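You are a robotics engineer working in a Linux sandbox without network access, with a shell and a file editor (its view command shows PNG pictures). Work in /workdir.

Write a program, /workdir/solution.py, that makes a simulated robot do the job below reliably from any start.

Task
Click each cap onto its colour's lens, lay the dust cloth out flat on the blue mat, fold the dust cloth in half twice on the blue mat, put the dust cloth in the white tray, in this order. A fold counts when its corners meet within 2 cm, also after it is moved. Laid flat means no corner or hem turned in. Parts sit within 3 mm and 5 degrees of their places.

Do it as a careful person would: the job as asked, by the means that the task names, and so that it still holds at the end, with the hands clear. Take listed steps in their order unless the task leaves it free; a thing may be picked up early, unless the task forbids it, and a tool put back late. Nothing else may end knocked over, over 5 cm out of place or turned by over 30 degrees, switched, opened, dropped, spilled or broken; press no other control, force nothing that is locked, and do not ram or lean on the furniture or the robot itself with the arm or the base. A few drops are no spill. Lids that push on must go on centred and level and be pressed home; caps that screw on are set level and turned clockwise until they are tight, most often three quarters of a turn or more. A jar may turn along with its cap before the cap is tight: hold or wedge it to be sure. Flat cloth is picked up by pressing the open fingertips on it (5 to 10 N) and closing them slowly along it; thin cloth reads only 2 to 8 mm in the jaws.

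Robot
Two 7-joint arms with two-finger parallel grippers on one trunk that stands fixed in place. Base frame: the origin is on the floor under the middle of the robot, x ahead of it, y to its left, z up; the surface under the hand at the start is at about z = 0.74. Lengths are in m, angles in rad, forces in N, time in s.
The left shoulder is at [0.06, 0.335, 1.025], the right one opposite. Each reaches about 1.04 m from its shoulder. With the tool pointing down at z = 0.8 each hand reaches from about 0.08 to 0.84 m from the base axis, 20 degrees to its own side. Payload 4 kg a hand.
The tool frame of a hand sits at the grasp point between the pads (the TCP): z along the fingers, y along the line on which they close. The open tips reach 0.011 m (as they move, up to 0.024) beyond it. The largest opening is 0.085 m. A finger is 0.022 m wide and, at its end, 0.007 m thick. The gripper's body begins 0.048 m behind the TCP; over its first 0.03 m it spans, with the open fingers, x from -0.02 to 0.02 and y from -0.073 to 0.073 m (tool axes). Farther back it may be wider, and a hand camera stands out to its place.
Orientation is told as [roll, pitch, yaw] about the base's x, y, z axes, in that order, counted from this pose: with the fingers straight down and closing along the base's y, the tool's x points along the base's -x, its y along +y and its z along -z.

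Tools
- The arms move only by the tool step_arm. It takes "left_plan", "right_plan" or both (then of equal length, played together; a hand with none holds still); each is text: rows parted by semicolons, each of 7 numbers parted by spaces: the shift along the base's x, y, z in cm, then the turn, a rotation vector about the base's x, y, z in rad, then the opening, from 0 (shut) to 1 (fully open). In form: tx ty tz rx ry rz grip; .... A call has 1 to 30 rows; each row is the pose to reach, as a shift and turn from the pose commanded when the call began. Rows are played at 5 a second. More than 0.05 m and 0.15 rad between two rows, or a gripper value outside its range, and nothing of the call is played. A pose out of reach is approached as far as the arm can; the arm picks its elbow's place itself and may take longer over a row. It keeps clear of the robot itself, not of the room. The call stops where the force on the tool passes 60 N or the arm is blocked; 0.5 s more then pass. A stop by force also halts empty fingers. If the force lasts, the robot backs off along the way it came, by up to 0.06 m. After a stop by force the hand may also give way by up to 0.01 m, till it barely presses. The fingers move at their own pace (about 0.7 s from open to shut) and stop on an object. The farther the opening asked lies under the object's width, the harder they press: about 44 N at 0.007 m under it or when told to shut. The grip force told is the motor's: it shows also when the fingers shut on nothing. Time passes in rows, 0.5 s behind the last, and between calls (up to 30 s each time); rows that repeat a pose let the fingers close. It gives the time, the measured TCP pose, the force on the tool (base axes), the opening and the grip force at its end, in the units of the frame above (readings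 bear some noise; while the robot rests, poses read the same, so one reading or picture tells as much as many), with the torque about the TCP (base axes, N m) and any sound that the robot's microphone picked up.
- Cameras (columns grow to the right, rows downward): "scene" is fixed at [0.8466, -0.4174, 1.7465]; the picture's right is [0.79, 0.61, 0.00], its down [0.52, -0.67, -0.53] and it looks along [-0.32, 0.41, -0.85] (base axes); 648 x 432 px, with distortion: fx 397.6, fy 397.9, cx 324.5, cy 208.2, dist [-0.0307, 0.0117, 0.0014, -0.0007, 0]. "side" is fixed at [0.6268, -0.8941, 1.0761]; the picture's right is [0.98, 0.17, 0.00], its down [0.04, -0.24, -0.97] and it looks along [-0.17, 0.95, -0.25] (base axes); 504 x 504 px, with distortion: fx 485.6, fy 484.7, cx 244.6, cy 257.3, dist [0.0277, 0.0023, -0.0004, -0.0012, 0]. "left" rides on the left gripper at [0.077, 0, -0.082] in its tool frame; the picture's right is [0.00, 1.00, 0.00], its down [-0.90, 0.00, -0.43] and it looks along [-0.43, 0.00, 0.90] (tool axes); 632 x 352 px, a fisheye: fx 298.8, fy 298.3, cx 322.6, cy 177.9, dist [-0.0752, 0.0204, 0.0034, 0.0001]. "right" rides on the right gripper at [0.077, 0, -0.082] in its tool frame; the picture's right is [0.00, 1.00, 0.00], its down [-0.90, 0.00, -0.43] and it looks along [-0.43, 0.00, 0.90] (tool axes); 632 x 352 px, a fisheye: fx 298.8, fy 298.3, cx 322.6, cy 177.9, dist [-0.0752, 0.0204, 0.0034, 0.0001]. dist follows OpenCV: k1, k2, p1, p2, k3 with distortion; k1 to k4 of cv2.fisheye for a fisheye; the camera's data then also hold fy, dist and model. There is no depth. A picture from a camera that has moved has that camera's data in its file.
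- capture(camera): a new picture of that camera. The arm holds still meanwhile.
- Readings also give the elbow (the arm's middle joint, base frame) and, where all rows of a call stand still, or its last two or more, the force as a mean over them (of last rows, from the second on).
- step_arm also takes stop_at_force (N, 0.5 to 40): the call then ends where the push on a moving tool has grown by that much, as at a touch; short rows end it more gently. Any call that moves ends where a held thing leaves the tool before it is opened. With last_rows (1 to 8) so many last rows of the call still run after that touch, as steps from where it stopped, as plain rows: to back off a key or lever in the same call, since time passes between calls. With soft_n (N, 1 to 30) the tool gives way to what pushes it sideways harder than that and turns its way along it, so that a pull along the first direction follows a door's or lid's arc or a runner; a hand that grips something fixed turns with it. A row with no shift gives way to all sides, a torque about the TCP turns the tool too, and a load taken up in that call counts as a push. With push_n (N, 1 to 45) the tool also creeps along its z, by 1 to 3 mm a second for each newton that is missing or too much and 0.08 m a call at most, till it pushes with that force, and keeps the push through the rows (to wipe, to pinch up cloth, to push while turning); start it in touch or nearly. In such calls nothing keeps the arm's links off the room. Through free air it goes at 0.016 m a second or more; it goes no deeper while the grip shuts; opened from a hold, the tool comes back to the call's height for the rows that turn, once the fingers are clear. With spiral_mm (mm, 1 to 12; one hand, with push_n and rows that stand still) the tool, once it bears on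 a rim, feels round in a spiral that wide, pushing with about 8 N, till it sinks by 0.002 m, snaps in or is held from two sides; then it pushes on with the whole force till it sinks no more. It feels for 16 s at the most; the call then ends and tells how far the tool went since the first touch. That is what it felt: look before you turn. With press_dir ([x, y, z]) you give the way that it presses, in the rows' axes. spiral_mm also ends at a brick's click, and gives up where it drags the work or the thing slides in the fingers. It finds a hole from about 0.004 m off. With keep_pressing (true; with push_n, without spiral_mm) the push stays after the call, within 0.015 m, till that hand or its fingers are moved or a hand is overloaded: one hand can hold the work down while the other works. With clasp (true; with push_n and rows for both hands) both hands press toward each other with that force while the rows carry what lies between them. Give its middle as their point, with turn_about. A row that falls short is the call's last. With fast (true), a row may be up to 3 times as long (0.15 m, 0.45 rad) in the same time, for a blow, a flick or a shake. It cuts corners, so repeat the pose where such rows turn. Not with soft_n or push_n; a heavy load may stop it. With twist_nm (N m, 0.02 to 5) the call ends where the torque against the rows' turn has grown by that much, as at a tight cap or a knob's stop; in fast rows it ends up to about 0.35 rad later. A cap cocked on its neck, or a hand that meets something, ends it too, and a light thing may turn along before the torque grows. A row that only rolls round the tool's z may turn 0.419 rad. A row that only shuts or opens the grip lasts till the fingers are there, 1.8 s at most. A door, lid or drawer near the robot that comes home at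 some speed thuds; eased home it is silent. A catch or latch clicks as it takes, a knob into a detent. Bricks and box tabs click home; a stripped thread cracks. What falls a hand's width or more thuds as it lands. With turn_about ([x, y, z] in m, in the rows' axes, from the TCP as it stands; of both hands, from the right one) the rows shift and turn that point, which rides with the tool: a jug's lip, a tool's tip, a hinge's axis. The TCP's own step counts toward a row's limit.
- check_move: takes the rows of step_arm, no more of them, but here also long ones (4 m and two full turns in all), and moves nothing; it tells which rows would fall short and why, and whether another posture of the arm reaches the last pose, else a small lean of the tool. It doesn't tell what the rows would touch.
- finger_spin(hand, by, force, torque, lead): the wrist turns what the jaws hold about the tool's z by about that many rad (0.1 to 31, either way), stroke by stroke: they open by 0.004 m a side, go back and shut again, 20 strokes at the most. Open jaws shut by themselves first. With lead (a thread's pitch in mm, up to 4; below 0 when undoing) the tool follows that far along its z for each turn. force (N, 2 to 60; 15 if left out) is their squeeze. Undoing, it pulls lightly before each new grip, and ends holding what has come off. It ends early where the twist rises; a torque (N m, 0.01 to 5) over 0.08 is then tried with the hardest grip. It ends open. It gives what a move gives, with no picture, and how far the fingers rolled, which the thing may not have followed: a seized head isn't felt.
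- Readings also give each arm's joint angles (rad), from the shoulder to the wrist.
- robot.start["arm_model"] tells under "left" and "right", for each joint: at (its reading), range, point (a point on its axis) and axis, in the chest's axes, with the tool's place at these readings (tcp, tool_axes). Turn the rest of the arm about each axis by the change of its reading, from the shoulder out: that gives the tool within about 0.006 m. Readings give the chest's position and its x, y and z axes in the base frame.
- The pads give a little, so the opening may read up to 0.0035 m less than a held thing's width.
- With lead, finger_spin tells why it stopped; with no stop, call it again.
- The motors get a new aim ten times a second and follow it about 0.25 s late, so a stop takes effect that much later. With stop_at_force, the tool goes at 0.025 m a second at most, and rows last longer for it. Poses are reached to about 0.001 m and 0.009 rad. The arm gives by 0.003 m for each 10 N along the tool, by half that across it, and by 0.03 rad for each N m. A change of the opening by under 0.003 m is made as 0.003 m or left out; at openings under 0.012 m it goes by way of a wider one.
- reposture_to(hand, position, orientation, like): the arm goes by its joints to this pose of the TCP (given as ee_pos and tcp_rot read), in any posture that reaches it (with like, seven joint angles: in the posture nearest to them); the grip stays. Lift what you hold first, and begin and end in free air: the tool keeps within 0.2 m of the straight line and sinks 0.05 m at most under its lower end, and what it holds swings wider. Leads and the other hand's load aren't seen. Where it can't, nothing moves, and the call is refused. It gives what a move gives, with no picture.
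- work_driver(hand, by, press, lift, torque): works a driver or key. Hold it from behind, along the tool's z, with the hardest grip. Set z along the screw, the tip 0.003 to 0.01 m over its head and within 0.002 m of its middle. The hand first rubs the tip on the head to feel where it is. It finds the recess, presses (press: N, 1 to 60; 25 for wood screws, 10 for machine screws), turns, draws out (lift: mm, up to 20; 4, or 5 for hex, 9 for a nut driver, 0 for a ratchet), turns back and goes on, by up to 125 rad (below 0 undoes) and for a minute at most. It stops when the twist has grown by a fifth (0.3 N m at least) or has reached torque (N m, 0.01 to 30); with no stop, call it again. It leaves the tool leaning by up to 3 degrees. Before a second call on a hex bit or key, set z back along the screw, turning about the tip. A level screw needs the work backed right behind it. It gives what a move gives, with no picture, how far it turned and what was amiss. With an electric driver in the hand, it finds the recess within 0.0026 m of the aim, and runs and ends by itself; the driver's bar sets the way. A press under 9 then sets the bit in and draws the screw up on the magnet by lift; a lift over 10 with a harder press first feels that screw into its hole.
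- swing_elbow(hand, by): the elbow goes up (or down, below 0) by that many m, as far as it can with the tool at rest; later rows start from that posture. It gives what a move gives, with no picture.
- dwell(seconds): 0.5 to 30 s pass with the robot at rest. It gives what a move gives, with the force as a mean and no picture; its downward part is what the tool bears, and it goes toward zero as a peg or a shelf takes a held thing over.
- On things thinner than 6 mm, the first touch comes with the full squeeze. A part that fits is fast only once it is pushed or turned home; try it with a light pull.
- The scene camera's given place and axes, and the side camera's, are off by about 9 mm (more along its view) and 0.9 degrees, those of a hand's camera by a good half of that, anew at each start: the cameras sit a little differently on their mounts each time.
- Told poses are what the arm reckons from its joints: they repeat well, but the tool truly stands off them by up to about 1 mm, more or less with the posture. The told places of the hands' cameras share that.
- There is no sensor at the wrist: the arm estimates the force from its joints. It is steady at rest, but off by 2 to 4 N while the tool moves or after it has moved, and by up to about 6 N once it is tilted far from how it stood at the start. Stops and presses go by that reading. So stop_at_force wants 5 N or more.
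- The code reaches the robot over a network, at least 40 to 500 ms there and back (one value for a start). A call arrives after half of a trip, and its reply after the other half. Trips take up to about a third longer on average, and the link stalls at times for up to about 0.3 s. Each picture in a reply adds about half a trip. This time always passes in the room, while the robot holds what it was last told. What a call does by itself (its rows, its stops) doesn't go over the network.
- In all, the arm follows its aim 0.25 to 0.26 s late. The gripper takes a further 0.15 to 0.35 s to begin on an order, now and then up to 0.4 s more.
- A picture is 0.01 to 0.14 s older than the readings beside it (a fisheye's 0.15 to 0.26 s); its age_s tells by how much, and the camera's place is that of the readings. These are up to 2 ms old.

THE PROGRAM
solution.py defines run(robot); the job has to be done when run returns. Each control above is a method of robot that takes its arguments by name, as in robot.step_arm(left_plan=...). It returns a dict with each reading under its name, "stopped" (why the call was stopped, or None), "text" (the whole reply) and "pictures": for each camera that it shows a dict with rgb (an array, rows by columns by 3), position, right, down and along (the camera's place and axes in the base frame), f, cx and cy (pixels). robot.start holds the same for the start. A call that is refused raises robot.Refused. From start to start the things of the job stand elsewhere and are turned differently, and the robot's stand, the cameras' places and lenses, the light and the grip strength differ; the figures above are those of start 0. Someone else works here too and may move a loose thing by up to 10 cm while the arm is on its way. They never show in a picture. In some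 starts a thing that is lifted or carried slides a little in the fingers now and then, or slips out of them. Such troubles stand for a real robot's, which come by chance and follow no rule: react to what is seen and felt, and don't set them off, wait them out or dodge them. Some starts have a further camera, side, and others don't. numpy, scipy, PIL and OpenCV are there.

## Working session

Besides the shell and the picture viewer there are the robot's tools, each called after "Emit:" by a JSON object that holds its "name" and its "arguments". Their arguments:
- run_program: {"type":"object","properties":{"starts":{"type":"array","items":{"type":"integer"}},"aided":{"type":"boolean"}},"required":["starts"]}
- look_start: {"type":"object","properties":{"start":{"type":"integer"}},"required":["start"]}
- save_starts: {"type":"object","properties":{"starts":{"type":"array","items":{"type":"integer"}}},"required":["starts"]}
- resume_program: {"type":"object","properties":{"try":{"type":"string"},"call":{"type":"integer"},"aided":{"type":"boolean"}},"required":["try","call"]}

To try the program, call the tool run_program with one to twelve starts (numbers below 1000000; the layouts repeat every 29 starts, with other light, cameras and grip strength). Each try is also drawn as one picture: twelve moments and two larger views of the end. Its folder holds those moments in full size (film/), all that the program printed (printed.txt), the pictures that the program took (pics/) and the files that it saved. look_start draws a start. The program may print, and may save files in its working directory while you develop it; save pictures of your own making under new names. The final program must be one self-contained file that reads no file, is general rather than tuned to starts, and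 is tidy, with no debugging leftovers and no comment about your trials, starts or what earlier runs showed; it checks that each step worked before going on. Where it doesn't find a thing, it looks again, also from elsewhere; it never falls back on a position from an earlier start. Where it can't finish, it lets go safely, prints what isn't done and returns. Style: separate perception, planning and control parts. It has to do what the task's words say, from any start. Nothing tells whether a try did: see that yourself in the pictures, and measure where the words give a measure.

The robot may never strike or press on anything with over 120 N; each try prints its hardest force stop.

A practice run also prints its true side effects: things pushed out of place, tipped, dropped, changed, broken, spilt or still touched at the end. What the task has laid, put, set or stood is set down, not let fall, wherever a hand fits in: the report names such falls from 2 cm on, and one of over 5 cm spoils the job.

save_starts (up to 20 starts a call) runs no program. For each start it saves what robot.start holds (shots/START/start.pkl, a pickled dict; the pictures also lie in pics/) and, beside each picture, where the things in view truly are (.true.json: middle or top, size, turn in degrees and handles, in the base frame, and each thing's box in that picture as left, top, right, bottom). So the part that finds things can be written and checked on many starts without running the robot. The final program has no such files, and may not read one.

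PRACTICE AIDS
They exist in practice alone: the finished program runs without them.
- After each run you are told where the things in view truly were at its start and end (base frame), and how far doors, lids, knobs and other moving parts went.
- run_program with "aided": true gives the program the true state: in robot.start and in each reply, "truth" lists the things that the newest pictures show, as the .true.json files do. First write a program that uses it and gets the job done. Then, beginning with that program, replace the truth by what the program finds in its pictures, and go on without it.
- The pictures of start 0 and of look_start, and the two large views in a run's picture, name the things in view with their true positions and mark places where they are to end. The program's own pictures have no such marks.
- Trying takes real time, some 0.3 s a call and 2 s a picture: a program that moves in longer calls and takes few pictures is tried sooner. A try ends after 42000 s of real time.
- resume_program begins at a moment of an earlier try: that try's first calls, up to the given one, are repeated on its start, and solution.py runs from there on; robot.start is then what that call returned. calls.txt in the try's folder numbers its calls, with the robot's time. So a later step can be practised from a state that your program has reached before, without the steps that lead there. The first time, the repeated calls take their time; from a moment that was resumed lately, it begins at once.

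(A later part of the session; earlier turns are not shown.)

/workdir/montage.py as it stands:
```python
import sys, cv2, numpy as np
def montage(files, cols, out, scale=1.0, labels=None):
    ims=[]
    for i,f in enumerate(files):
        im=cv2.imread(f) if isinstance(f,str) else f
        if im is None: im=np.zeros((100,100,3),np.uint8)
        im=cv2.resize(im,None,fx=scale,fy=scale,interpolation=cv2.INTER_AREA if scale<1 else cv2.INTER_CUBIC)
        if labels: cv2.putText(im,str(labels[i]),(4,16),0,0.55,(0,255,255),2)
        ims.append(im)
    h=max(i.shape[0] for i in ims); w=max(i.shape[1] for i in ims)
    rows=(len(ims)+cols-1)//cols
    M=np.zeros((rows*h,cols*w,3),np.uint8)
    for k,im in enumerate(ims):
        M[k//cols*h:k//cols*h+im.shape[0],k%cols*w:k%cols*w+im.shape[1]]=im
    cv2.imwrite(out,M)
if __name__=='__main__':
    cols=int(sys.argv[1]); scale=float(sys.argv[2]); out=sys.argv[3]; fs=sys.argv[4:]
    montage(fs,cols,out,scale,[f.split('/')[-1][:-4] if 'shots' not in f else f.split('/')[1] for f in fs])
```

Emit:
{"name": "run_program", "arguments": {"starts": [1036,1037,1038,1039,1040,1041,1042,1043,1044,1045,1046,1047], "aided": false}}

```text
start 1036: the program ran to its end; ended at 463 s after 242 calls; force stops 0; side effects: none; picture: runs/198_start1036/film.png
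truly, at the start (base frame, m): purple lens cap middle [0.69, -0.371, 0.746], turned 178.0 degrees; red lens cap middle [0.614, -0.418, 0.746], turned 17.0 degrees; yellow lens cap middle [0.455, -0.388, 0.746], turned -31.0 degrees; green lens cap middle [0.677, -0.439, 0.746], turned -78.0 degrees; blue lens cap middle [0.513, -0.452, 0.746], turned -177.0 degrees; dust cloth middle [0.7, -0.01, 0.751], its own corners [[0.552, -0.195, 0.743], [0.706, -0.146, 0.743], [0.856, 0.166, 0.761], [0.714, 0.117, 0.743]], 39% lying open; blue mat top [0.675, -0.01, 0.742], turned -90.0 degrees; white tray top [0.629, 0.379, 0.744], turned -88.0 degrees; chamber cover middle [0.58, -0.57, 0.757], turned -90.0 degrees; scrap tray middle [0.72, -0.57, 0.751], turned -90.0 degrees
truly, at the end (base frame, m): purple lens cap middle [0.503, -0.32, 0.776], turned 178.0 degrees; red lens cap middle [0.555, -0.32, 0.782], turned 12.0 degrees; yellow lens cap middle [0.611, -0.32, 0.79], turned -26.0 degrees; green lens cap middle [0.67, -0.32, 0.778], turned -91.0 degrees; blue lens cap middle [0.733, -0.32, 0.786], turned -108.0 degrees; dust cloth middle [0.624, 0.38, 0.75], its own corners [[0.517, 0.437, 0.746], [0.52, 0.434, 0.748], [0.52, 0.429, 0.75], [0.523, 0.439, 0.745]], 27% lying open; blue mat top [0.675, -0.01, 0.742], turned -90.0 degrees; white tray top [0.629, 0.379, 0.744], turned -88.0 degrees; white tray middle [0.629, 0.379, 0.755], turned -88.0 degrees; chamber cover middle [0.58, -0.57, 0.757], turned -90.0 degrees; scrap tray middle [0.72, -0.57, 0.751], turned -90.0 degrees
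Done: the lenses are capped and the folded cloth is in the tray.

start 1037: the program ran to its end; ended at 434 s after 234 calls; force stops 0; side effects: none; picture: runs/198_start1037/film.png
truly, at the start (base frame, m): purple lens cap middle [0.686, -0.349, 0.746], turned -92.0 degrees; red lens cap middle [0.636, -0.276, 0.746], turned 179.0 degrees; yellow lens cap middle [0.502, -0.295, 0.746], turned 2.0 degrees; green lens cap middle [0.758, -0.297, 0.746], turned -171.0 degrees; blue lens cap middle [0.577, -0.314, 0.746], turned 171.0 degrees; dust cloth middle [0.655, 0.071, 0.751], its own corners [[0.531, -0.133, 0.743], [0.678, -0.063, 0.743], [0.788, 0.265, 0.762], [0.653, 0.198, 0.743]], 39% lying open; blue mat top [0.675, 0.09, 0.742], turned -90.0 degrees; white tray top [0.582, 0.48, 0.744], turned -90.0 degrees; chamber cover middle [0.58, -0.47, 0.757], turned -90.0 degrees; scrap tray middle [0.72, -0.47, 0.751], turned -90.0 degrees
truly, at the end (base frame, m): purple lens cap middle [0.503, -0.22, 0.776], turned -64.0 degrees; red lens cap middle [0.555, -0.22, 0.782], turned -159.0 degrees; yellow lens cap middle [0.611, -0.22, 0.79], turned 37.0 degrees; green lens cap middle [0.67, -0.22, 0.778], turned -160.0 degrees; blue lens cap middle [0.733, -0.22, 0.786], turned -160.0 degrees; dust cloth middle [0.578, 0.481, 0.75], its own corners [[0.473, 0.538, 0.746], [0.474, 0.537, 0.748], [0.474, 0.534, 0.751], [0.477, 0.536, 0.745]], 26% lying open; blue mat top [0.675, 0.09, 0.742], turned -90.0 degrees; white tray top [0.582, 0.48, 0.744], turned -90.0 degrees; chamber cover middle [0.58, -0.47, 0.757], turned -90.0 degrees; white tray middle [0.582, 0.48, 0.755], turned -90.0 degrees; scrap tray middle [0.72, -0.47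, 0.751], turned -90.0 degrees
red cap: it was not between the fingers
Done: the lenses are capped and the folded cloth is in the tray.

start 1038: the program ran to its end; ended at 448 s after 237 calls; force stops 0; side effects: none; picture: runs/198_start1038/film.png
truly, at the start (base frame, m): purple lens cap middle [0.77, -0.499, 0.746], turned 80.0 degrees; red lens cap middle [0.753, -0.433, 0.746], turned 13.0 degrees; yellow lens cap middle [0.481, -0.471, 0.746], turned -97.0 degrees; green lens cap middle [0.671, -0.453, 0.746], turned 61.0 degrees; blue lens cap middle [0.569, -0.453, 0.746], turned -61.0 degrees; dust cloth middle [0.667, -0.033, 0.751], its own corners [[0.587, -0.256, 0.743], [0.718, -0.159, 0.743], [0.754, 0.185, 0.762], [0.638, 0.092, 0.743]], 38% lying open; blue mat top [0.675, -0.06, 0.742], turned -90.0 degrees; white tray top [0.698, 0.343, 0.744], turned -88.0 degrees; chamber cover middle [0.58, -0.62, 0.757], turned -90.0 degrees; scrap tray middle [0.72, -0.62, 0.751], turned -90.0 degrees; microscope leaflet middle [0.901, -0.54, 0.873], turned 90.0 degrees
truly, at the end (base frame, m): purple lens cap middle [0.503, -0.37, 0.776], turned 97.0 degrees; red lens cap middle [0.555, -0.37, 0.782], turned 22.0 degrees; yellow lens cap middle [0.611, -0.37, 0.79], turned -84.0 degrees; green lens cap middle [0.67, -0.37, 0.778], turned 48.0 degrees; blue lens cap middle [0.733, -0.37, 0.786], turned 18.0 degrees; dust cloth middle [0.679, 0.338, 0.749], its own corners [[0.578, 0.4, 0.746], [0.579, 0.402, 0.749], [0.578, 0.395, 0.751], [0.58, 0.394, 0.745]], 27% lying open; blue mat top [0.675, -0.06, 0.742], turned -90.0 degrees; white tray top [0.698, 0.343, 0.744], turned -88.0 degrees; white tray middle [0.698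, 0.343, 0.755], turned -88.0 degrees; chamber cover middle [0.58, -0.62, 0.757], turned -90.0 degrees; scrap tray middle [0.72, -0.62, 0.751], turned -90.0 degrees
Done: the lenses are capped and the folded cloth is in the tray.

start 1039: the program ran to its end; ended at 508 s after 253 calls; force stops 0; side effects: none; picture: runs/198_start1039/film.png
truly, at the start (base frame, m): purple lens cap middle [0.737, -0.281, 0.746], turned 178.0 degrees; red lens cap middle [0.675, -0.32, 0.746], turned 43.0 degrees; yellow lens cap middle [0.489, -0.391, 0.746], turned 9.0 degrees; green lens cap middle [0.75, -0.342, 0.746], turned 60.0 degrees; blue lens cap middle [0.565, -0.327, 0.746], turned 80.0 degrees; dust cloth middle [0.715, 0.074, 0.751], its own corners [[0.553, -0.098, 0.743], [0.712, -0.061, 0.743], [0.885, 0.237, 0.761], [0.74, 0.2, 0.743]], 39% lying open; blue mat top [0.675, 0.09, 0.742], turned -90.0 degrees; white tray top [0.649, 0.489, 0.744], turned -89.0 degrees; chamber cover middle [0.58, -0.47, 0.757], turned -90.0 degrees
truly, at the end (base frame, m): purple lens cap middle [0.503, -0.22, 0.776], turned 166.0 degrees; red lens cap middle [0.555, -0.22, 0.782], turned 8.0 degrees; yellow lens cap middle [0.611, -0.22, 0.79], turned 57.0 degrees; green lens cap middle [0.67, -0.22, 0.778], turned 70.0 degrees; blue lens cap middle [0.733, -0.22, 0.786], turned 131.0 degrees; dust cloth middle [0.646, 0.489, 0.748], its own corners [[0.542, 0.551, 0.745], [0.542, 0.55, 0.751], [0.544, 0.541, 0.752], [0.551, 0.552, 0.745]], 27% lying open; blue mat top [0.675, 0.09, 0.742], turned -90.0 degrees; white tray top [0.649, 0.489, 0.744], turned -89.0 degrees; chamber cover middle [0.58, -0.47, 0.757], turned -90.0 degrees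; white tray middle [0.649, 0.489, 0.755], turned -89.0 degrees; scrap tray middle [0.72, -0.47, 0.751], turned -90.0 degrees
yellow cap: it was not between the fingers
Done: the lenses are capped and the folded cloth is in the tray.

start 1040: the program ran to its end; ended at 674 s after 377 calls; force stops 0; side effects: none; picture: runs/198_start1040/film.png
truly, at the start (base frame, m): purple lens cap middle [0.623, -0.453, 0.746], turned 176.0 degrees; red lens cap middle [0.569, -0.445, 0.746], turned 24.0 degrees; yellow lens cap middle [0.502, -0.459, 0.746], turned -93.0 degrees; green lens cap middle [0.691, -0.459, 0.746], turned -123.0 degrees; blue lens cap middle [0.493, -0.573, 0.746], turned -101.0 degrees; dust cloth middle [0.714, -0.074, 0.751], its own corners [[0.606, -0.287, 0.743], [0.75, -0.205, 0.743], [0.829, 0.131, 0.761], [0.701, 0.053, 0.743]], 39% lying open; blue mat top [0.675, -0.06, 0.742], turned -90.0 degrees; white tray top [0.684, 0.352, 0.744], turned -89.0 degrees; chamber cover middle [0.58, -0.62, 0.757], turned -90.0 degrees; scrap tray middle [0.72, -0.62, 0.751], turned -90.0 degrees; microscope leaflet middle [0.901, -0.54, 0.873], turned 90.0 degrees
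truly, at the end (base frame, m): purple lens cap middle [0.503, -0.37, 0.776], turned -138.0 degrees; red lens cap middle [0.555, -0.37, 0.782], turned 42.0 degrees; yellow lens cap middle [0.611, -0.37, 0.79], turned -77.0 degrees; green lens cap middle [0.67, -0.37, 0.778], turned -135.0 degrees; blue lens cap middle [0.571, -0.43, 0.762], turned 64.0 degrees; dust cloth middle [0.681, 0.354, 0.749], its own corners [[0.575, 0.409, 0.747], [0.576, 0.412, 0.749], [0.578, 0.406, 0.752], [0.579, 0.407, 0.745]], 27% lying open; blue mat top [0.675, -0.06, 0.742], turned -90.0 degrees; white tray top [0.684, 0.352, 0.744], turned -89.0 degrees; white tray middle [0.684, 0.352, 0.755], turned -89.0 degrees; chamber cover middle [0.58, -0.62, 0.757], turned -90.0 degrees; scrap tray middle [0.72, -0.62, 0.751], turned -90.0 degrees
purple cap: it was not between the fingers
blue cap: it is not in sight
blue cap: it is not in sight
blue cap: it is not in sight
blue cap: it is not in sight
blue cap: it is not in sight
blue cap: it is not in sight
blue cap: it is not in sight
blue cap: it is not in sight
Not done: the blue cap.

start 1041: the program ran to its end; ended at 451 s after 242 calls; force stops 0; side effects: none; picture: runs/198_start1041/film.png
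truly, at the start (base frame, m): purple lens cap middle [0.732, -0.282, 0.746], turned 120.0 degrees; red lens cap middle [0.648, -0.287, 0.746], turned -174.0 degrees; yellow lens cap middle [0.447, -0.266, 0.746], turned -52.0 degrees; green lens cap middle [0.497, -0.421, 0.746], turned 167.0 degrees; blue lens cap middle [0.566, -0.297, 0.746], turned -166.0 degrees; dust cloth middle [0.639, 0.078, 0.751], its own corners [[0.485, -0.102, 0.743], [0.642, -0.056, 0.743], [0.8, 0.25, 0.761], [0.658, 0.205, 0.743]], 39% lying open; blue mat top [0.675, 0.09, 0.742], turned -90.0 degrees; white tray top [0.68, 0.485, 0.744], turned -87.0 degrees; chamber cover middle [0.58, -0.47, 0.757], turned -90.0 degrees
truly, at the end (base frame, m): purple lens cap middle [0.503, -0.22, 0.776], turned 119.0 degrees; red lens cap middle [0.555, -0.22, 0.782], turned -168.0 degrees; yellow lens cap middle [0.611, -0.22, 0.79], turned -35.0 degrees; green lens cap middle [0.67, -0.22, 0.778], turned 161.0 degrees; blue lens cap middle [0.733, -0.22, 0.786], turned 137.0 degrees; dust cloth middle [0.673, 0.481, 0.748], its own corners [[0.569, 0.543, 0.746], [0.571, 0.546, 0.748], [0.573, 0.539, 0.752], [0.575, 0.541, 0.745]], 26% lying open; blue mat top [0.675, 0.09, 0.742], turned -90.0 degrees; white tray top [0.68, 0.485, 0.744], turned -87.0 degrees; chamber cover middle [0.58, -0.47, 0.757], turned -90.0 degrees; white tray middle [0.68, 0.485, 0.755], turned -87.0 degrees; scrap tray middle [0.72, -0.47, 0.751], turned -90.0 degrees
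Done: the lenses are capped and the folded cloth is in the tray.

start 1042: the program ran to its end; ended at 569 s after 322 calls; force stops 0; side effects: none; picture: runs/198_start1042/film.png
truly, at the start (base frame, m): purple lens cap middle [0.71, -0.295, 0.746], turned 78.0 degrees; red lens cap middle [0.644, -0.343, 0.746], turned -46.0 degrees; yellow lens cap middle [0.477, -0.295, 0.746], turned 17.0 degrees; green lens cap middle [0.766, -0.296, 0.746], turned -117.0 degrees; blue lens cap middle [0.505, -0.397, 0.746], turned -24.0 degrees; dust cloth middle [0.619, 0.116, 0.751], its own corners [[0.493, -0.085, 0.743], [0.639, -0.018, 0.743], [0.752, 0.31, 0.761], [0.619, 0.244, 0.743]], 39% lying open; blue mat top [0.675, 0.09, 0.742], turned -90.0 degrees; white tray top [0.662, 0.487, 0.744], turned -97.0 degrees; chamber cover middle [0.58, -0.47, 0.757], turned -90.0 degrees; scrap tray middle [0.72, -0.47, 0.751], turned -90.0 degrees
truly, at the end (base frame, m): purple lens cap middle [0.503, -0.22, 0.776], turned 78.0 degrees; red lens cap middle [0.555, -0.22, 0.782], turned -62.0 degrees; yellow lens cap middle [0.611, -0.22, 0.79], turned -49.0 degrees; green lens cap middle [0.67, -0.22, 0.778], turned -112.0 degrees; blue lens cap middle [0.733, -0.22, 0.786], turned 22.0 degrees; dust cloth middle [0.653, 0.487, 0.748], its own corners [[0.562, 0.565, 0.746], [0.565, 0.567, 0.747], [0.565, 0.561, 0.752], [0.569, 0.565, 0.745]], 27% lying open; blue mat top [0.675, 0.09, 0.742], turned -90.0 degrees; white tray top [0.662, 0.487, 0.744], turned -97.0 degrees; chamber cover middle [0.58, -0.47, 0.757], turned -90.0 degrees; white tray middle [0.662, 0.487, 0.755], turned -97.0 degrees; scrap tray middle [0.72, -0.47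, 0.751], turned -90.0 degrees
yellow cap: it was not between the fingers
cloth: a corner is not where it was
Done: the lenses are capped and the folded cloth is in the tray.

start 1043: the program ran to its end; ended at 426 s after 236 calls; force stops 0; side effects: none; picture: runs/198_start1043/film.png
truly, at the start (base frame, m): purple lens cap middle [0.635, -0.489, 0.746], turned -63.0 degrees; red lens cap middle [0.568, -0.475, 0.746], turned -62.0 degrees; yellow lens cap middle [0.488, -0.599, 0.746], turned -70.0 degrees; green lens cap middle [0.743, -0.475, 0.746], turned -71.0 degrees; blue lens cap middle [0.467, -0.454, 0.746], turned -40.0 degrees; dust cloth middle [0.683, -0.044, 0.751], its own corners [[0.55, -0.241, 0.743], [0.7, -0.178, 0.743], [0.824, 0.144, 0.762], [0.687, 0.083, 0.743]], 38% lying open; blue mat top [0.675, -0.06, 0.742], turned -90.0 degrees; white tray top [0.69, 0.333, 0.744], turned -93.0 degrees; chamber cover middle [0.58, -0.62, 0.757], turned -90.0 degrees; scrap tray middle [0.72, -0.62, 0.751], turned -90.0 degrees; microscope leaflet middle [0.901, -0.54, 0.873], turned 90.0 degrees
truly, at the end (base frame, m): purple lens cap middle [0.503, -0.37, 0.776], turned -35.0 degrees; red lens cap middle [0.555, -0.37, 0.782], turned -101.0 degrees; yellow lens cap middle [0.611, -0.37, 0.79], turned -82.0 degrees; green lens cap middle [0.67, -0.37, 0.778], turned -49.0 degrees; blue lens cap middle [0.733, -0.37, 0.786], turned 0.0 degrees; dust cloth middle [0.68, 0.334, 0.749], its own corners [[0.587, 0.411, 0.746], [0.59, 0.412, 0.748], [0.589, 0.403, 0.753], [0.591, 0.408, 0.745]], 27% lying open; blue mat top [0.675, -0.06, 0.742], turned -90.0 degrees; white tray top [0.69, 0.333, 0.744],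 turned -93.0 degrees; white tray middle [0.69, 0.333, 0.755], turned -93.0 degrees; chamber cover middle [0.58, -0.62, 0.757], turned -90.0 degrees; scrap tray middle [0.72, -0.62, 0.751], turned -90.0 degrees
Done: the lenses are capped and the folded cloth is in the tray.

start 1044: the program ran to its end; ended at 471 s after 274 calls; force stops 0; side effects: none; picture: runs/198_start1044/film.png
truly, at the start (base frame, m): purple lens cap middle [0.678, -0.304, 0.746], turned -99.0 degrees; red lens cap middle [0.549, -0.31, 0.746], turned -93.0 degrees; yellow lens cap middle [0.474, -0.306, 0.746], turned -72.0 degrees; green lens cap middle [0.754, -0.298, 0.746], turned -80.0 degrees; blue lens cap middle [0.472, -0.378, 0.746], turned 99.0 degrees; dust cloth middle [0.632, 0.123, 0.751], its own corners [[0.472, -0.053, 0.743], [0.631, -0.012, 0.743], [0.796, 0.29, 0.761], [0.654, 0.249, 0.743]], 39% lying open; blue mat top [0.675, 0.09, 0.742], turned -90.0 degrees; white tray top [0.618, 0.49, 0.744], turned -83.0 degrees; chamber cover middle [0.58, -0.47, 0.757], turned -90.0 degrees; scrap tray middle [0.72, -0.47, 0.751], turned -90.0 degrees
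truly, at the end (base frame, m): purple lens cap middle [0.503, -0.22, 0.776], turned -106.0 degrees; red lens cap middle [0.555, -0.22, 0.782], turned -82.0 degrees; yellow lens cap middle [0.611, -0.22, 0.79], turned -92.0 degrees; green lens cap middle [0.67, -0.22, 0.778], turned -87.0 degrees; blue lens cap middle [0.733, -0.22, 0.786], turned -173.0 degrees; dust cloth middle [0.61, 0.486, 0.749], its own corners [[0.502, 0.547, 0.746], [0.506, 0.542, 0.75], [0.506, 0.537, 0.751], [0.51, 0.544, 0.745]], 27% lying open; blue mat top [0.675, 0.09, 0.742], turned -90.0 degrees; white tray top [0.618, 0.49, 0.744], turned -83.0 degrees; chamber cover middle [0.58, -0.47, 0.757], turned -90.0 degrees; white tray middle [0.618, 0.49, 0.755], turned -83.0 degrees; scrap tray middle [0.72, -0.47, 0.751], turned -90.0 degrees
cloth: the fingers missed the middle of an edge
Done: the lenses are capped and the folded cloth is in the tray.

start 1045: the program ran to its end; ended at 416 s after 239 calls; force stops 0; side effects: none; picture: runs/198_start1045/film.png
truly, at the start (base frame, m): purple lens cap middle [0.628, -0.434, 0.746], turned 169.0 degrees; red lens cap middle [0.605, -0.488, 0.746], turned 172.0 degrees; yellow lens cap middle [0.453, -0.407, 0.746], turned 108.0 degrees; green lens cap middle [0.717, -0.48, 0.746], turned 87.0 degrees; blue lens cap middle [0.522, -0.451, 0.746], turned 7.0 degrees; dust cloth middle [0.711, -0.026, 0.751], its own corners [[0.548, -0.199, 0.743], [0.708, -0.161, 0.743], [0.881, 0.137, 0.761], [0.736, 0.1, 0.743]], 39% lying open; blue mat top [0.675, -0.06, 0.742], turned -90.0 degrees; white tray top [0.643, 0.329, 0.744], turned -85.0 degrees; chamber cover middle [0.58, -0.62, 0.757], turned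 -90.0 degrees; scrap tray middle [0.72, -0.62, 0.751], turned -90.0 degrees
truly, at the end (base frame, m): purple lens cap middle [0.503, -0.37, 0.776], turned 174.0 degrees; red lens cap middle [0.555, -0.37, 0.782], turned 155.0 degrees; yellow lens cap middle [0.611, -0.37, 0.79], turned 84.0 degrees; green lens cap middle [0.67, -0.37, 0.778], turned 47.0 degrees; blue lens cap middle [0.733, -0.37, 0.786], turned 82.0 degrees; dust cloth middle [0.635, 0.326, 0.749], its own corners [[0.53, 0.385, 0.745], [0.529, 0.384, 0.75], [0.532, 0.377, 0.752], [0.538, 0.386, 0.745]], 27% lying open; blue mat top [0.675, -0.06, 0.742], turned -90.0 degrees; white tray top [0.643, 0.329, 0.744], turned -85.0 degrees; white tray middle [0.643, 0.329, 0.755], turned -85.0 degrees; chamber cover middle [0.58, -0.62, 0.757], turned -90.0 degrees; scrap tray middle [0.72, -0.62, 0.751], turned -90.0 degrees
Done: the lenses are capped and the folded cloth is in the tray.

start 1046: the program ran to its end; ended at 506 s after 262 calls; force stops 0; side effects: none; picture: runs/198_start1046/film.png
truly, at the start (base frame, m): purple lens cap middle [0.605, -0.489, 0.746], turned 126.0 degrees; red lens cap middle [0.674, -0.447, 0.746], turned -110.0 degrees; yellow lens cap middle [0.461, -0.474, 0.746], turned 21.0 degrees; green lens cap middle [0.743, -0.454, 0.746], turned -83.0 degrees; blue lens cap middle [0.536, -0.446, 0.746], turned -97.0 degrees; dust cloth middle [0.643, -0.078, 0.751], its own corners [[0.497, -0.265, 0.743], [0.652, -0.212, 0.743], [0.798, 0.099, 0.763], [0.656, 0.049, 0.743]], 39% lying open; blue mat top [0.675, -0.06, 0.742], turned -90.0 degrees; white tray top [0.658, 0.339, 0.744], turned -93.0 degrees
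truly, at the end (base frame, m): purple lens cap middle [0.503, -0.37, 0.776], turned 109.0 degrees; red lens cap middle [0.555, -0.37, 0.782], turned -122.0 degrees; yellow lens cap middle [0.611, -0.37, 0.79], turned -1.0 degrees; green lens cap middle [0.67, -0.37, 0.778], turned -100.0 degrees; blue lens cap middle [0.733, -0.37, 0.786], turned -73.0 degrees; dust cloth middle [0.659, 0.338, 0.75], its own corners [[0.558, 0.4, 0.746], [0.559, 0.407, 0.749], [0.563, 0.4, 0.751], [0.573, 0.405, 0.745]], 27% lying open; blue mat top [0.675, -0.06, 0.742], turned -90.0 degrees; white tray top [0.658, 0.339, 0.744], turned -93.0 degrees; white tray middle [0.658, 0.339, 0.755], turned -93.0 degrees; chamber cover middle [0.58, -0.62, 0.757], turned -90.0 degrees; scrap tray middle [0.72, -0.62, 0.751], turned -90.0 degrees
green cap: it was not between the fingers
Done: the lenses are capped and the folded cloth is in the tray.

start 1047: the program ran to its end; ended at 448 s after 231 calls; force stops 0; side effects: none; picture: runs/198_start1047/film.png
truly, at the start (base frame, m): purple lens cap middle [0.68, -0.404, 0.746], turned -147.0 degrees; red lens cap middle [0.59, -0.352, 0.746], turned 109.0 degrees; yellow lens cap middle [0.658, -0.336, 0.746], turned -20.0 degrees; green lens cap middle [0.749, -0.363, 0.746], turned -108.0 degrees; blue lens cap middle [0.487, -0.395, 0.746], turned -19.0 degrees; dust cloth middle [0.631, 0.083, 0.751], its own corners [[0.51, -0.122, 0.743], [0.657, -0.049, 0.743], [0.758, 0.28, 0.761], [0.627, 0.211, 0.743]], 38% lying open; blue mat top [0.675, 0.04, 0.742], turned -90.0 degrees; white tray top [0.673, 0.436, 0.744], turned -91.0 degrees; chamber cover middle [0.58, -0.52, 0.757], turned -90.0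 degrees
truly, at the end (base frame, m): purple lens cap middle [0.503, -0.27, 0.776], turned 169.0 degrees; red lens cap middle [0.555, -0.27, 0.782], turned 108.0 degrees; yellow lens cap middle [0.611, -0.27, 0.79], turned -19.0 degrees; green lens cap middle [0.67, -0.27, 0.778], turned -115.0 degrees; blue lens cap middle [0.733, -0.27, 0.786], turned -144.0 degrees; dust cloth middle [0.667, 0.432, 0.75], its own corners [[0.564, 0.487, 0.747], [0.561, 0.489, 0.749], [0.564, 0.485, 0.751], [0.568, 0.488, 0.745]], 27% lying open; blue mat top [0.675, 0.04, 0.742], turned -90.0 degrees; white tray top [0.673, 0.436, 0.744], turned -91.0 degrees; chamber cover middle [0.58, -0.52, 0.757], turned -90.0 degrees; white tray middle [0.673, 0.436, 0.755], turned -91.0 degrees; scrap tray middle [0.72, -0.52, 0.751], turned -90.0 degrees
Done: the lenses are capped and the folded cloth is in the tray.
```

```bash
cd /workdir && cmp solution.py dev/solution_188.py && ls runs/198_start1040 runs/198_start1040/pics | grep -v json | tr '\n' ' ' && sed -n 1,140p runs/198_start1040/calls.txt | awk '{printf "%s:%s:%s  ", $1,$2,$4}'
```

```text
runs/198_start1040: calls.txt film film.png pics printed.txt solution.py  runs/198_start1040/pics: 000_left.png 000_right.png 000_scene.png 000_side.png 003_left.png 004_right.png 008_left.png 009_right.png 013_left.png 014_right.png 018_left.png 019_right.png 026_right.png 031_right.png 039_right.png 042_right.png 047_right.png 062_right.png 068_right.png 072_right.png 077_right.png 092_right.png 098_right.png 101_right.png 106_right.png 120_right.png 126_right.png 130_right.png 134_right.png 148_right.png 154_right.png 157_right.png 163_right.png 168_right.png 172_right.png 175_right.png 178_right.png 182_right.png 187_right.png 191_right.png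 194_right.png 197_right.png 201_right.png 206_right.png 209_right.png 213_right.png 216_right.png 219_right.png 225_right.png 228_right.png 231_right.png 235_right.png 238_right.png 243_right.png 246_right.png 250_right.png 253_right.png 256_right.png 261_right.png 265_right.png 268_right.png 271_right.png 274_right.png 280_right.png 283_right.png 286_right.png 289_right.png 293_right.png 298_right.png 301_right.png 304_right.png 308_right.png 311_right.png 315_left.png 316_right.png 319_right.png 324_right.png 330_left.png 334_left.png 347_left.png 348_right.png 356_left.png 357_right.png 361_left.png 362_right.png 367_left.png 368_right.png 375_right.png 384_left.png 385_right.png 388_left.png 389_right.png 397_left.png 398_right.png 402_left.png 407_left.png 416_left.png 423_left.png 1:3.3:step_arm  2:4.6:dwell  3:4.9:capture  4:5.4:capture  5:8.7:step_arm  6:10.0:dwell  7:10.3:capture  8:10.8:capture  9:14.1:step_arm  10:15.4:dwell  11:15.7:capture  12:16.2:capture  13:19.2:step_arm  14:20.5:dwell  15:20.8:capture  16:21.2:capture  17:28.8:step_arm  18:30.0:step_arm  19:31.8:step_arm  20:33.1:dwell  21:33.5:capture  22:35.0:step_arm  23:37.2:step_arm  24:38.5:dwell  25:38.8:capture  26:40.1:step_arm  27:42.2:step_arm  28:43.4:step_arm  29:45.2:step_arm  30:46.5:dwell  31:46.8:capture  32:48.6:step_arm  33:49.9:dwell  34:50.1:capture  35:51.5:step_arm  36:53.7:step_arm  37:55.0:dwell  38:55.3:capture  39:56.5:step_arm  40:59.3:step_arm  41:60.9:step_arm  42:61.9:step_arm  43:63.5:step_arm  44:65.7:step_arm  45:67.4:step_arm  46:70.2:step_arm  47:71.2:step_arm  48:73.8:step_arm  49:75.1:dwell  50:75.4:capture  51:79.4:step_arm  52:80.6:step_arm  53:82.5:step_arm  54:83.7:dwell  55:84.0:capture  56:86.1:step_arm  57:87.4:dwell  58:87.7:capture  59:89.1:step_arm  60:90.5:step_arm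  61:91.8:dwell  62:92.1:capture  63:93.3:step_arm  64:101.8:step_arm  65:103.6:step_arm  66:104.6:step_arm  67:106.3:step_arm  68:107.6:step_arm  69:109.4:step_arm  70:112.2:step_arm  71:113.2:step_arm  72:116.4:step_arm  73:117.8:dwell  74:118.0:capture  75:119.7:step_arm  76:120.7:step_arm  77:122.5:step_arm  78:123.8:dwell  79:124.1:capture  80:125.7:step_arm  81:127.0:dwell  82:127.3:capture  83:128.6:step_arm  84:130.2:step_arm  85:131.5:dwell  86:131.8:capture  87:133.0:step_arm  88:142.2:step_arm  89:143.8:step_arm  90:144.9:step_arm  91:146.5:step_arm  92:147.9:step_arm  93:149.8:step_arm  94:152.6:step_arm  95:153.6:step_arm  96:156.2:step_arm  97:157.5:dwell  98:157.8:capture  99:159.8:step_arm  100:160.9:step_arm  101:162.7:step_arm  102:164.0:dwell  103:164.3:capture  104:166.1:step_arm  105:167.4:dwell  106:167.7:capture  107:169.1:step_arm  108:170.5:step_arm  109:171.8:dwell  110:172.1:capture  111:173.4:step_arm  112:189.4:step_arm  113:191.0:step_arm  114:192.0:step_arm  115:193.8:step_arm  116:195.2:step_arm  117:197.0:step_arm  118:199.8:step_arm  119:200.8:step_arm  120:204.5:step_arm  121:205.8:dwell  122:206.1:capture  123:208.3:step_arm  124:209.3:step_arm  125:211.1:step_arm  126:212.3:dwell  127:212.7:capture  128:214.9:step_arm  129:216.2:dwell  130:216.5:capture  131:217.9:step_arm  132:219.5:step_arm  133:221.9:step_arm  134:223.3:dwell  135:223.7:capture  136:225.8:step_arm  137:226.9:step_arm  138:230.0:step_arm  139:231.3:dwell  140:231.6:capture  
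```

View /workdir/runs/198_start1040/film.png

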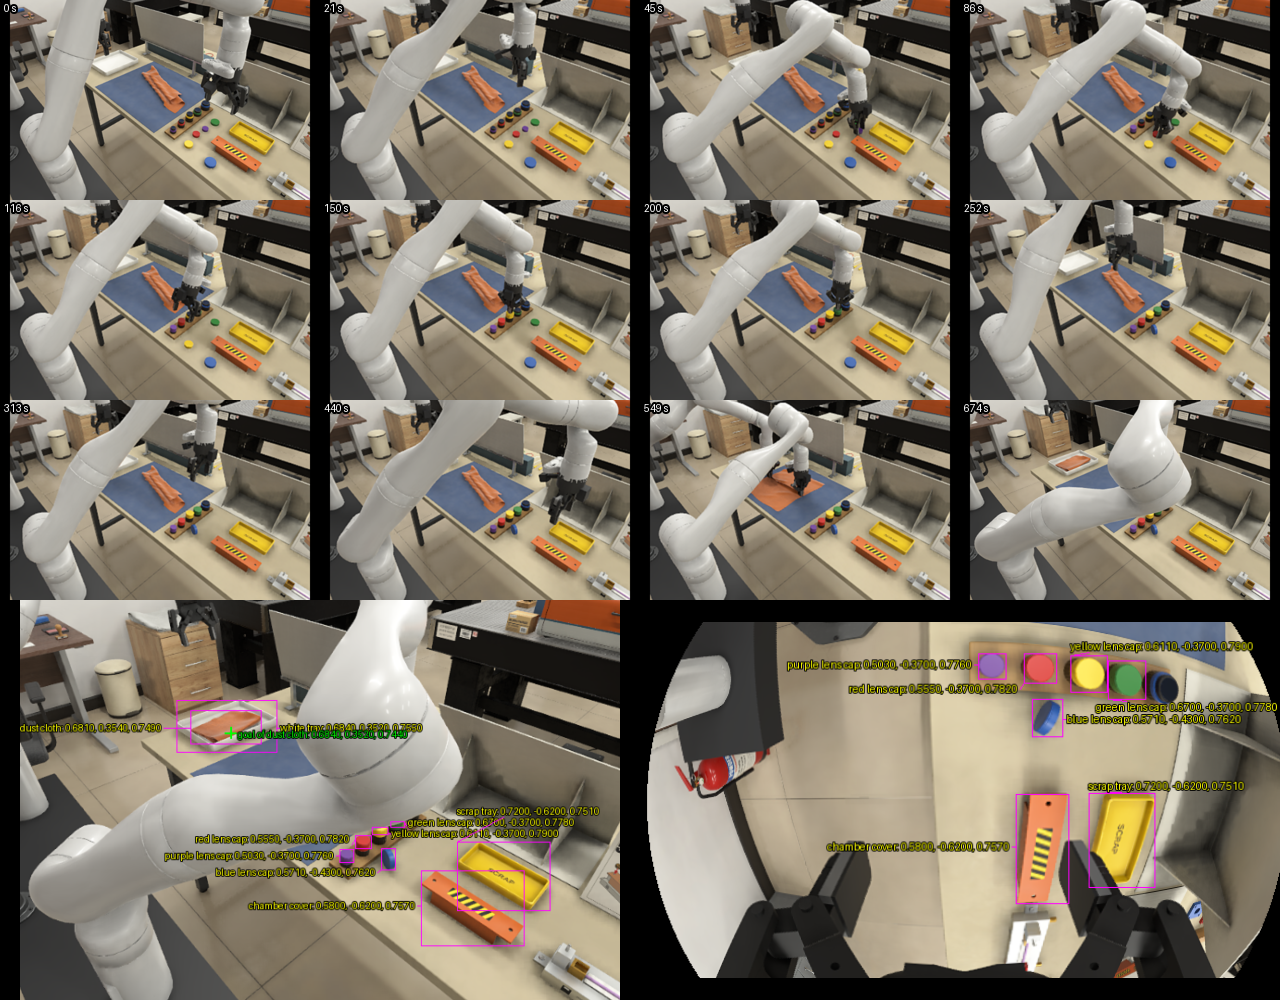

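```bash
cd /workdir && P=runs/198_start1040/pics && python3 montage.py 2 1 v/m.png $P/154_right.png $P/157_right.png $P/163_right.png $P/168_right.png $P/172_right.png $P/175_right.png $P/178_right.png $P/182_right.png; cat src/21_survey.py src/20_kin.py; cat $P/168_right.json; cat mk.sh final.sh; sed -n 80,100p src/90_dev.py; ls dev
```

```text
def survey_poses(mat):
    """For each hand, poses that show its side of the mat, and what stands there, from four sides."""
    front = mat.x - mat.length / 2
    stops = {"left": [(0.12, -0.05, 0.20, 0.6), (0.18, -0.05, 0.29, np.pi / 2),
                      (0.15, -0.01, 0.19, np.pi), (0.15, 0.05, 0.28, 4.5)],
             "right": [(0.16, 0.075, 0.25, -0.7), (0.20, 0.115, 0.17, -np.pi / 2),
                       (0.20, 0.035, 0.25, np.pi), (0.19, 0.035, 0.18, np.pi / 2)]}
    return {hand: [Pose(np.array([front + ahead, mat.y + SIDE[hand] * (mat.width / 2 + out), TABLE_Z + height]), tool(yaw), 1)
                   for ahead, out, height, yaw in stops[hand]] for hand in HANDS}


def front_pose(hand, mat, height):
    """A pose that shows the table's front edge from above."""
    return Pose(np.array([mat.x - mat.length / 2, mat.y + SIDE[hand] * 0.2, TABLE_Z + height]), tool(SIDE[hand] * np.pi / 2), 1)


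def search_poses(mat, near):
    """Poses from which the right hand looks for a lost thing: round a place first, then farther afield."""
    front = mat.x - mat.length / 2
    side = mat.y - mat.width / 2
    places = [near, near, (front + 0.2, side - 0.1), (front + 0.1, side - 0.3), (front + 0.15, side + 0.1)]
    yaws = [-np.pi / 2, np.pi / 2, np.pi, -np.pi / 2, -np.pi / 2]
    return [Pose(np.array([np.clip(x, front, front + 0.2), y, TABLE_Z + 0.24]), tool(yaw), 1) for (x, y), yaw in zip(places, yaws)]


# ---------------------------------------------------------------------------
# Planning: hand poses
# ---------------------------------------------------------------------------

TOOL_DOWN = np.diag([-1.0, 1.0, -1.0])
SHOULDER = {"left": np.array([0.06, 0.335, 1.025]), "right": np.array([0.06, -0.335, 1.025])}
UPPER_ARM, FOREARM = 0.42, 0.315
WRIST_BACK = 0.309
WRIST_NEAREST, WRIST_REACH, WRIST_FARTHEST = 0.252, 0.718, 0.731
WRIST_SLACK = 0.2
TIP_AHEAD = 0.024
FINGER_HALF_WIDTH = 0.011
FULL_OPENING = 0.085
# Balls (x, y, z, radius) in the tool frame that enclose a hand, its camera and its wrist.
HAND_BALLS = np.array([
    [0, 0, 0.008, 0.016], [0, 0.035, -0.035, 0.022], [0, -0.035, -0.035, 0.022],
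    [0, 0.045, -0.07, 0.022], [0, -0.045, -0.07, 0.022], [0, 0, -0.11, 0.042],
    [0, 0, -0.16, 0.042], [0, 0, -0.21, 0.042], [0, 0, -0.26, 0.046], [0, 0, -0.309, 0.058],
    [0.085, 0, -0.098, 0.024], [0.058, 0.03, -0.155, 0.025], [0.058, -0.03, -0.155, 0.025],
    [-0.04, 0, -0.11, 0.026]])


def tool(yaw, tilt=0.0):
    """Tool axes at a yaw; a positive tilt points the fingers away from the camera's side."""
    return turn(yaw * UP) @ turn([0, -tilt, 0]) @ TOOL_DOWN


def leaned(R, toward, angle):
    """The axes R leaned so that the fingers point toward an azimuth."""
    return turn(angle * np.array([np.sin(toward), -np.cos(toward), 0])) @ R


def wrist_distance(hand, tcp, R):
    return np.linalg.norm(tcp - WRIST_BACK * R[:, 2] - SHOULDER[hand])


def in_reach(hand, tips, R, limit=WRIST_REACH):
    """R, leaned about the fingertips as little as the arm's reach demands."""
    axis = unit(np.cross(R[:, 2], tips - SHOULDER[hand]))
    for angle in np.arange(0, 1.6, 0.01) * np.sign(wrist_distance(hand, tips - TIP_AHEAD * R[:, 2], R) - 0.5):
        leaning = turn(angle * axis) @ R
        if WRIST_NEAREST <= wrist_distance(hand, tips - TIP_AHEAD * leaning[:, 2], leaning) <= limit:
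            break
    return leaning


def tip_ahead(grip):
    """How far the fingertips reach beyond the TCP at an opening."""
    return TIP_AHEAD - 0.013 * grip ** 2


def tips_of(pose):
    return pose.p + TIP_AHEAD * pose.R[:, 2]


def tips_at(hand, xy, height, R, grip=0.0, floor=MAT_Z, limit=WRIST_REACH):
    """The pose with the shut fingertips over xy, their lowest edge at a height over the floor."""
    R = in_reach(hand, point(xy, floor + height), R, limit)
    edge = FINGER_HALF_WIDTH * abs(R[2, 0]) + 0.007 * abs(R[2, 1])
    return Pose(point(xy, floor + height + edge) - TIP_AHEAD * R[:, 2], R, grip)


def reachable(hand, pose):
    """A pose, leaned about the fingertips where the arm could not take it otherwise."""
    R = in_reach(hand, tips_of(pose), pose.R, WRIST_FARTHEST)
    return Pose(tips_of(pose) - TIP_AHEAD * R[:, 2], R, pose.grip)


def balls(pose):
    return pose.p + HAND_BALLS[:, :3] @ pose.R.T


def hand_gap(first, second):
    """The clearance between two hands."""
    apart = np.linalg.norm(balls(first)[:, None] - balls(second)[None], axis=2)
    return float((apart - HAND_BALLS[:, 3, None] - HAND_BALLS[None, :, 3]).min())


def swing_and_roll(first, second):
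    """The turn that aligns two tools' fingers, and the roll about the fingers that then remains."""
    axis = np.cross(first[:, 2], second[:, 2])
    swing = axis * np.arctan2(np.linalg.norm(axis), first[:, 2] @ second[:, 2]) / max(np.linalg.norm(axis), 1e-9)
    rest = (turn(swing) @ first).T @ second
    return swing, float(np.arctan2(rest[1, 0], rest[0, 0]))


def rows_between(first, second, step, roll=None):
    """How many rows a move takes, so that none goes farther than a step or turns too much."""
    swing, shortest = swing_and_roll(first.R, second.R)
    angle = np.hypot(np.linalg.norm(swing), shortest if roll is None else roll)
    return int(np.ceil(max(np.linalg.norm(second.p - first.p) / step, angle / 0.14, 1)))


def between(first, second, share, roll=None):
    swing, shortest = swing_and_roll(first.R, second.R)
    R = turn(share * swing) @ first.R @ turn(share * (shortest if roll is None else roll) * UP)
    return Pose(first.p + share * (second.p - first.p), R, second.grip)


def winding(hand, pose):
    """How far a pose rolls the wrist from its stop (0 to 2 pi), where the camera faces the raised elbow."""
    wrist = pose.p - WRIST_BACK * pose.R[:, 2]
    way = unit(wrist - SHOULDER[hand])
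    span = min(np.linalg.norm(wrist - SHOULDER[hand]), UPPER_ARM + FOREARM)
    along = (UPPER_ARM ** 2 - FOREARM ** 2 + span ** 2) / (2 * span)
    elbow = SHOULDER[hand] + along * way + np.sqrt(max(UPPER_ARM ** 2 - along ** 2, 0)) * unit(UP - way * way[2])
    return -azimuth((elbow - wrist) @ pose.R) % (2 * np.pi)

{"position": [0.4927, -0.4972, 1.0607], "right": [1.0, 0.0014, 0.0005], "down": [0.001, -0.9037, 0.428], "along": [0.001, -0.428, -0.9037], "f": 298.8, "cx": 322.6, "cy": 177.9, "fy": 298.3, "dist": [-0.0752, 0.0204, 0.0034, 0.0001], "model": "fisheye", "age_s": 0.21}#!/bin/bash
# mk.sh exp.py : library + experiment -> solution.py
cd /workdir; cat src/[0-8]*.py src/90_dev.py $1 > solution.py; python3 -m py_compile solution.py
python3 dev/names.py solution.py | grep -v 'self in top\|self shoulder\|self barrel\|self band'
#!/bin/bash
# tidy build: no DEV lines, two blank lines between top-level parts
cd /workdir; python3 - <<'Q'
import glob,re
parts=[]
for f in sorted(glob.glob('src/[0-8]*.py')):
    t=''.join(l for l in open(f) if not l.rstrip().endswith('# DEV')).strip('\n'); parts.append(t)
s=re.sub(r'\n{4,}','\n\n\n','\n\n\n'.join(parts))+'\n'
assert not re.search(r'DEBUG|\blog\w*\(' ,s.replace('np.log(','')),re.findall(r'.*(?:DEBUG|\blog\w*\().*',s)
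open('solution.py','w').write(s)
Q
python3 -m py_compile solution.py; python3 dev/names.py solution.py x; wc solution.py; awk 'length>135' solution.py | wc -l
    found=[f for f in sorted(glob.glob('/workdir/runs/*_start*/site.pkl'))[-40:] if os.path.exists(f[:-8]+'calls.txt') and any(l.split()[3]=='dwell' and abs(float(l.split()[1])-t)<0.06 for l in open(f[:-8]+'calls.txt') if len(l.split())>3)
           and abs(pickle.load(open(f,'rb'))['mat'][1]-truth(robot.start)['blue mat']['top'][1])<0.01]
    log('site',t,[f.split('/')[-2] for f in found]); A,S=load_site(robot,found[0].split('/')[-2]); save_site(A,S); return A,S
def variant(options):
    import os
    f='/workdir/exp/counter'; k=int(open(f).read()); open(f,'w').write(str(k+1)); v=options[k%len(options)]; log('VARIANT',k,v); return v
def log_stack(A,tag,lower):
    k=true_corners(A,0)
    if k is not None: log(' ',tag,*((k[:,:2]-lower.middle)@lower.axes.T))
def peek(A,hand,T,phi,elev=0.6,d=0.16):
    R=tool(phi,np.pi/2-elev-0.445); cam=np.array(T)-d*np.array([np.cos(elev)*np.cos(phi),np.cos(elev)*np.sin(phi),-np.sin(elev)])
    g=Pose(cam-R@[0.077,0,-0.082],R,1); up=g._replace(p=g.p+0.08*UP)
    A.travel({hand:up}); A.follow([{hand:g}]); v=A.look(hand)[0]; A.follow([{hand:up}]); return v
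def gaps(A,tag,ref):
    k=true_corners(A,0)
    if k is None: return
    log('  ',tag,*((k[1:,:2]-k[0,:2])@Rectangle(0,0,ref,0,0).axes.T),'max %.0f'%(1000*np.linalg.norm(k[:,None]-k[None],axis=2).max()),'w%.1f'%(1000*A.width('left')))
def half_goal(S):
    o=np.array([S.table_edge-OVERHANG,min(0.15,S.mat.y+0.17)]); return Rectangle(*(o+HALF_SIZE*[0.5,-0.5]@Rectangle(0,0,FOLD_YAW,0,0).axes),FOLD_YAW,*HALF_SIZE)
base0.py
cam.py
colors.py
edit.py
film.py
ik.py
last.py
last3.sh
layouts.py
lg.sh
lib.py
masks.py
names.py
orth.py
ov.py
ovs.py
picat.py
pick.py
solution_167.py
solution_188.py
story.sh
strip.py
sum.py
t1.py
t10.py
t11.py
t2.py
t20.py
t21.py
t22.py
t23.py
t24.py
t3.py
t4.py
t5.py
t6.py
t7.py
t8.py
t9.py
t9b.py
t_b2.py
t_bot.py
t_bundle.py
t_c.py
t_cal.py
t_cor.py
t_fit.py
t_flat.py
t_hover.py
t_lens.py
t_mat.py
t_plan.py
t_res.py
t_res2.py
t_scene.py
t_sp.py
t_tray.py
t_tray0.py
t_w.py
top.py
top2.py
zoom.py
```

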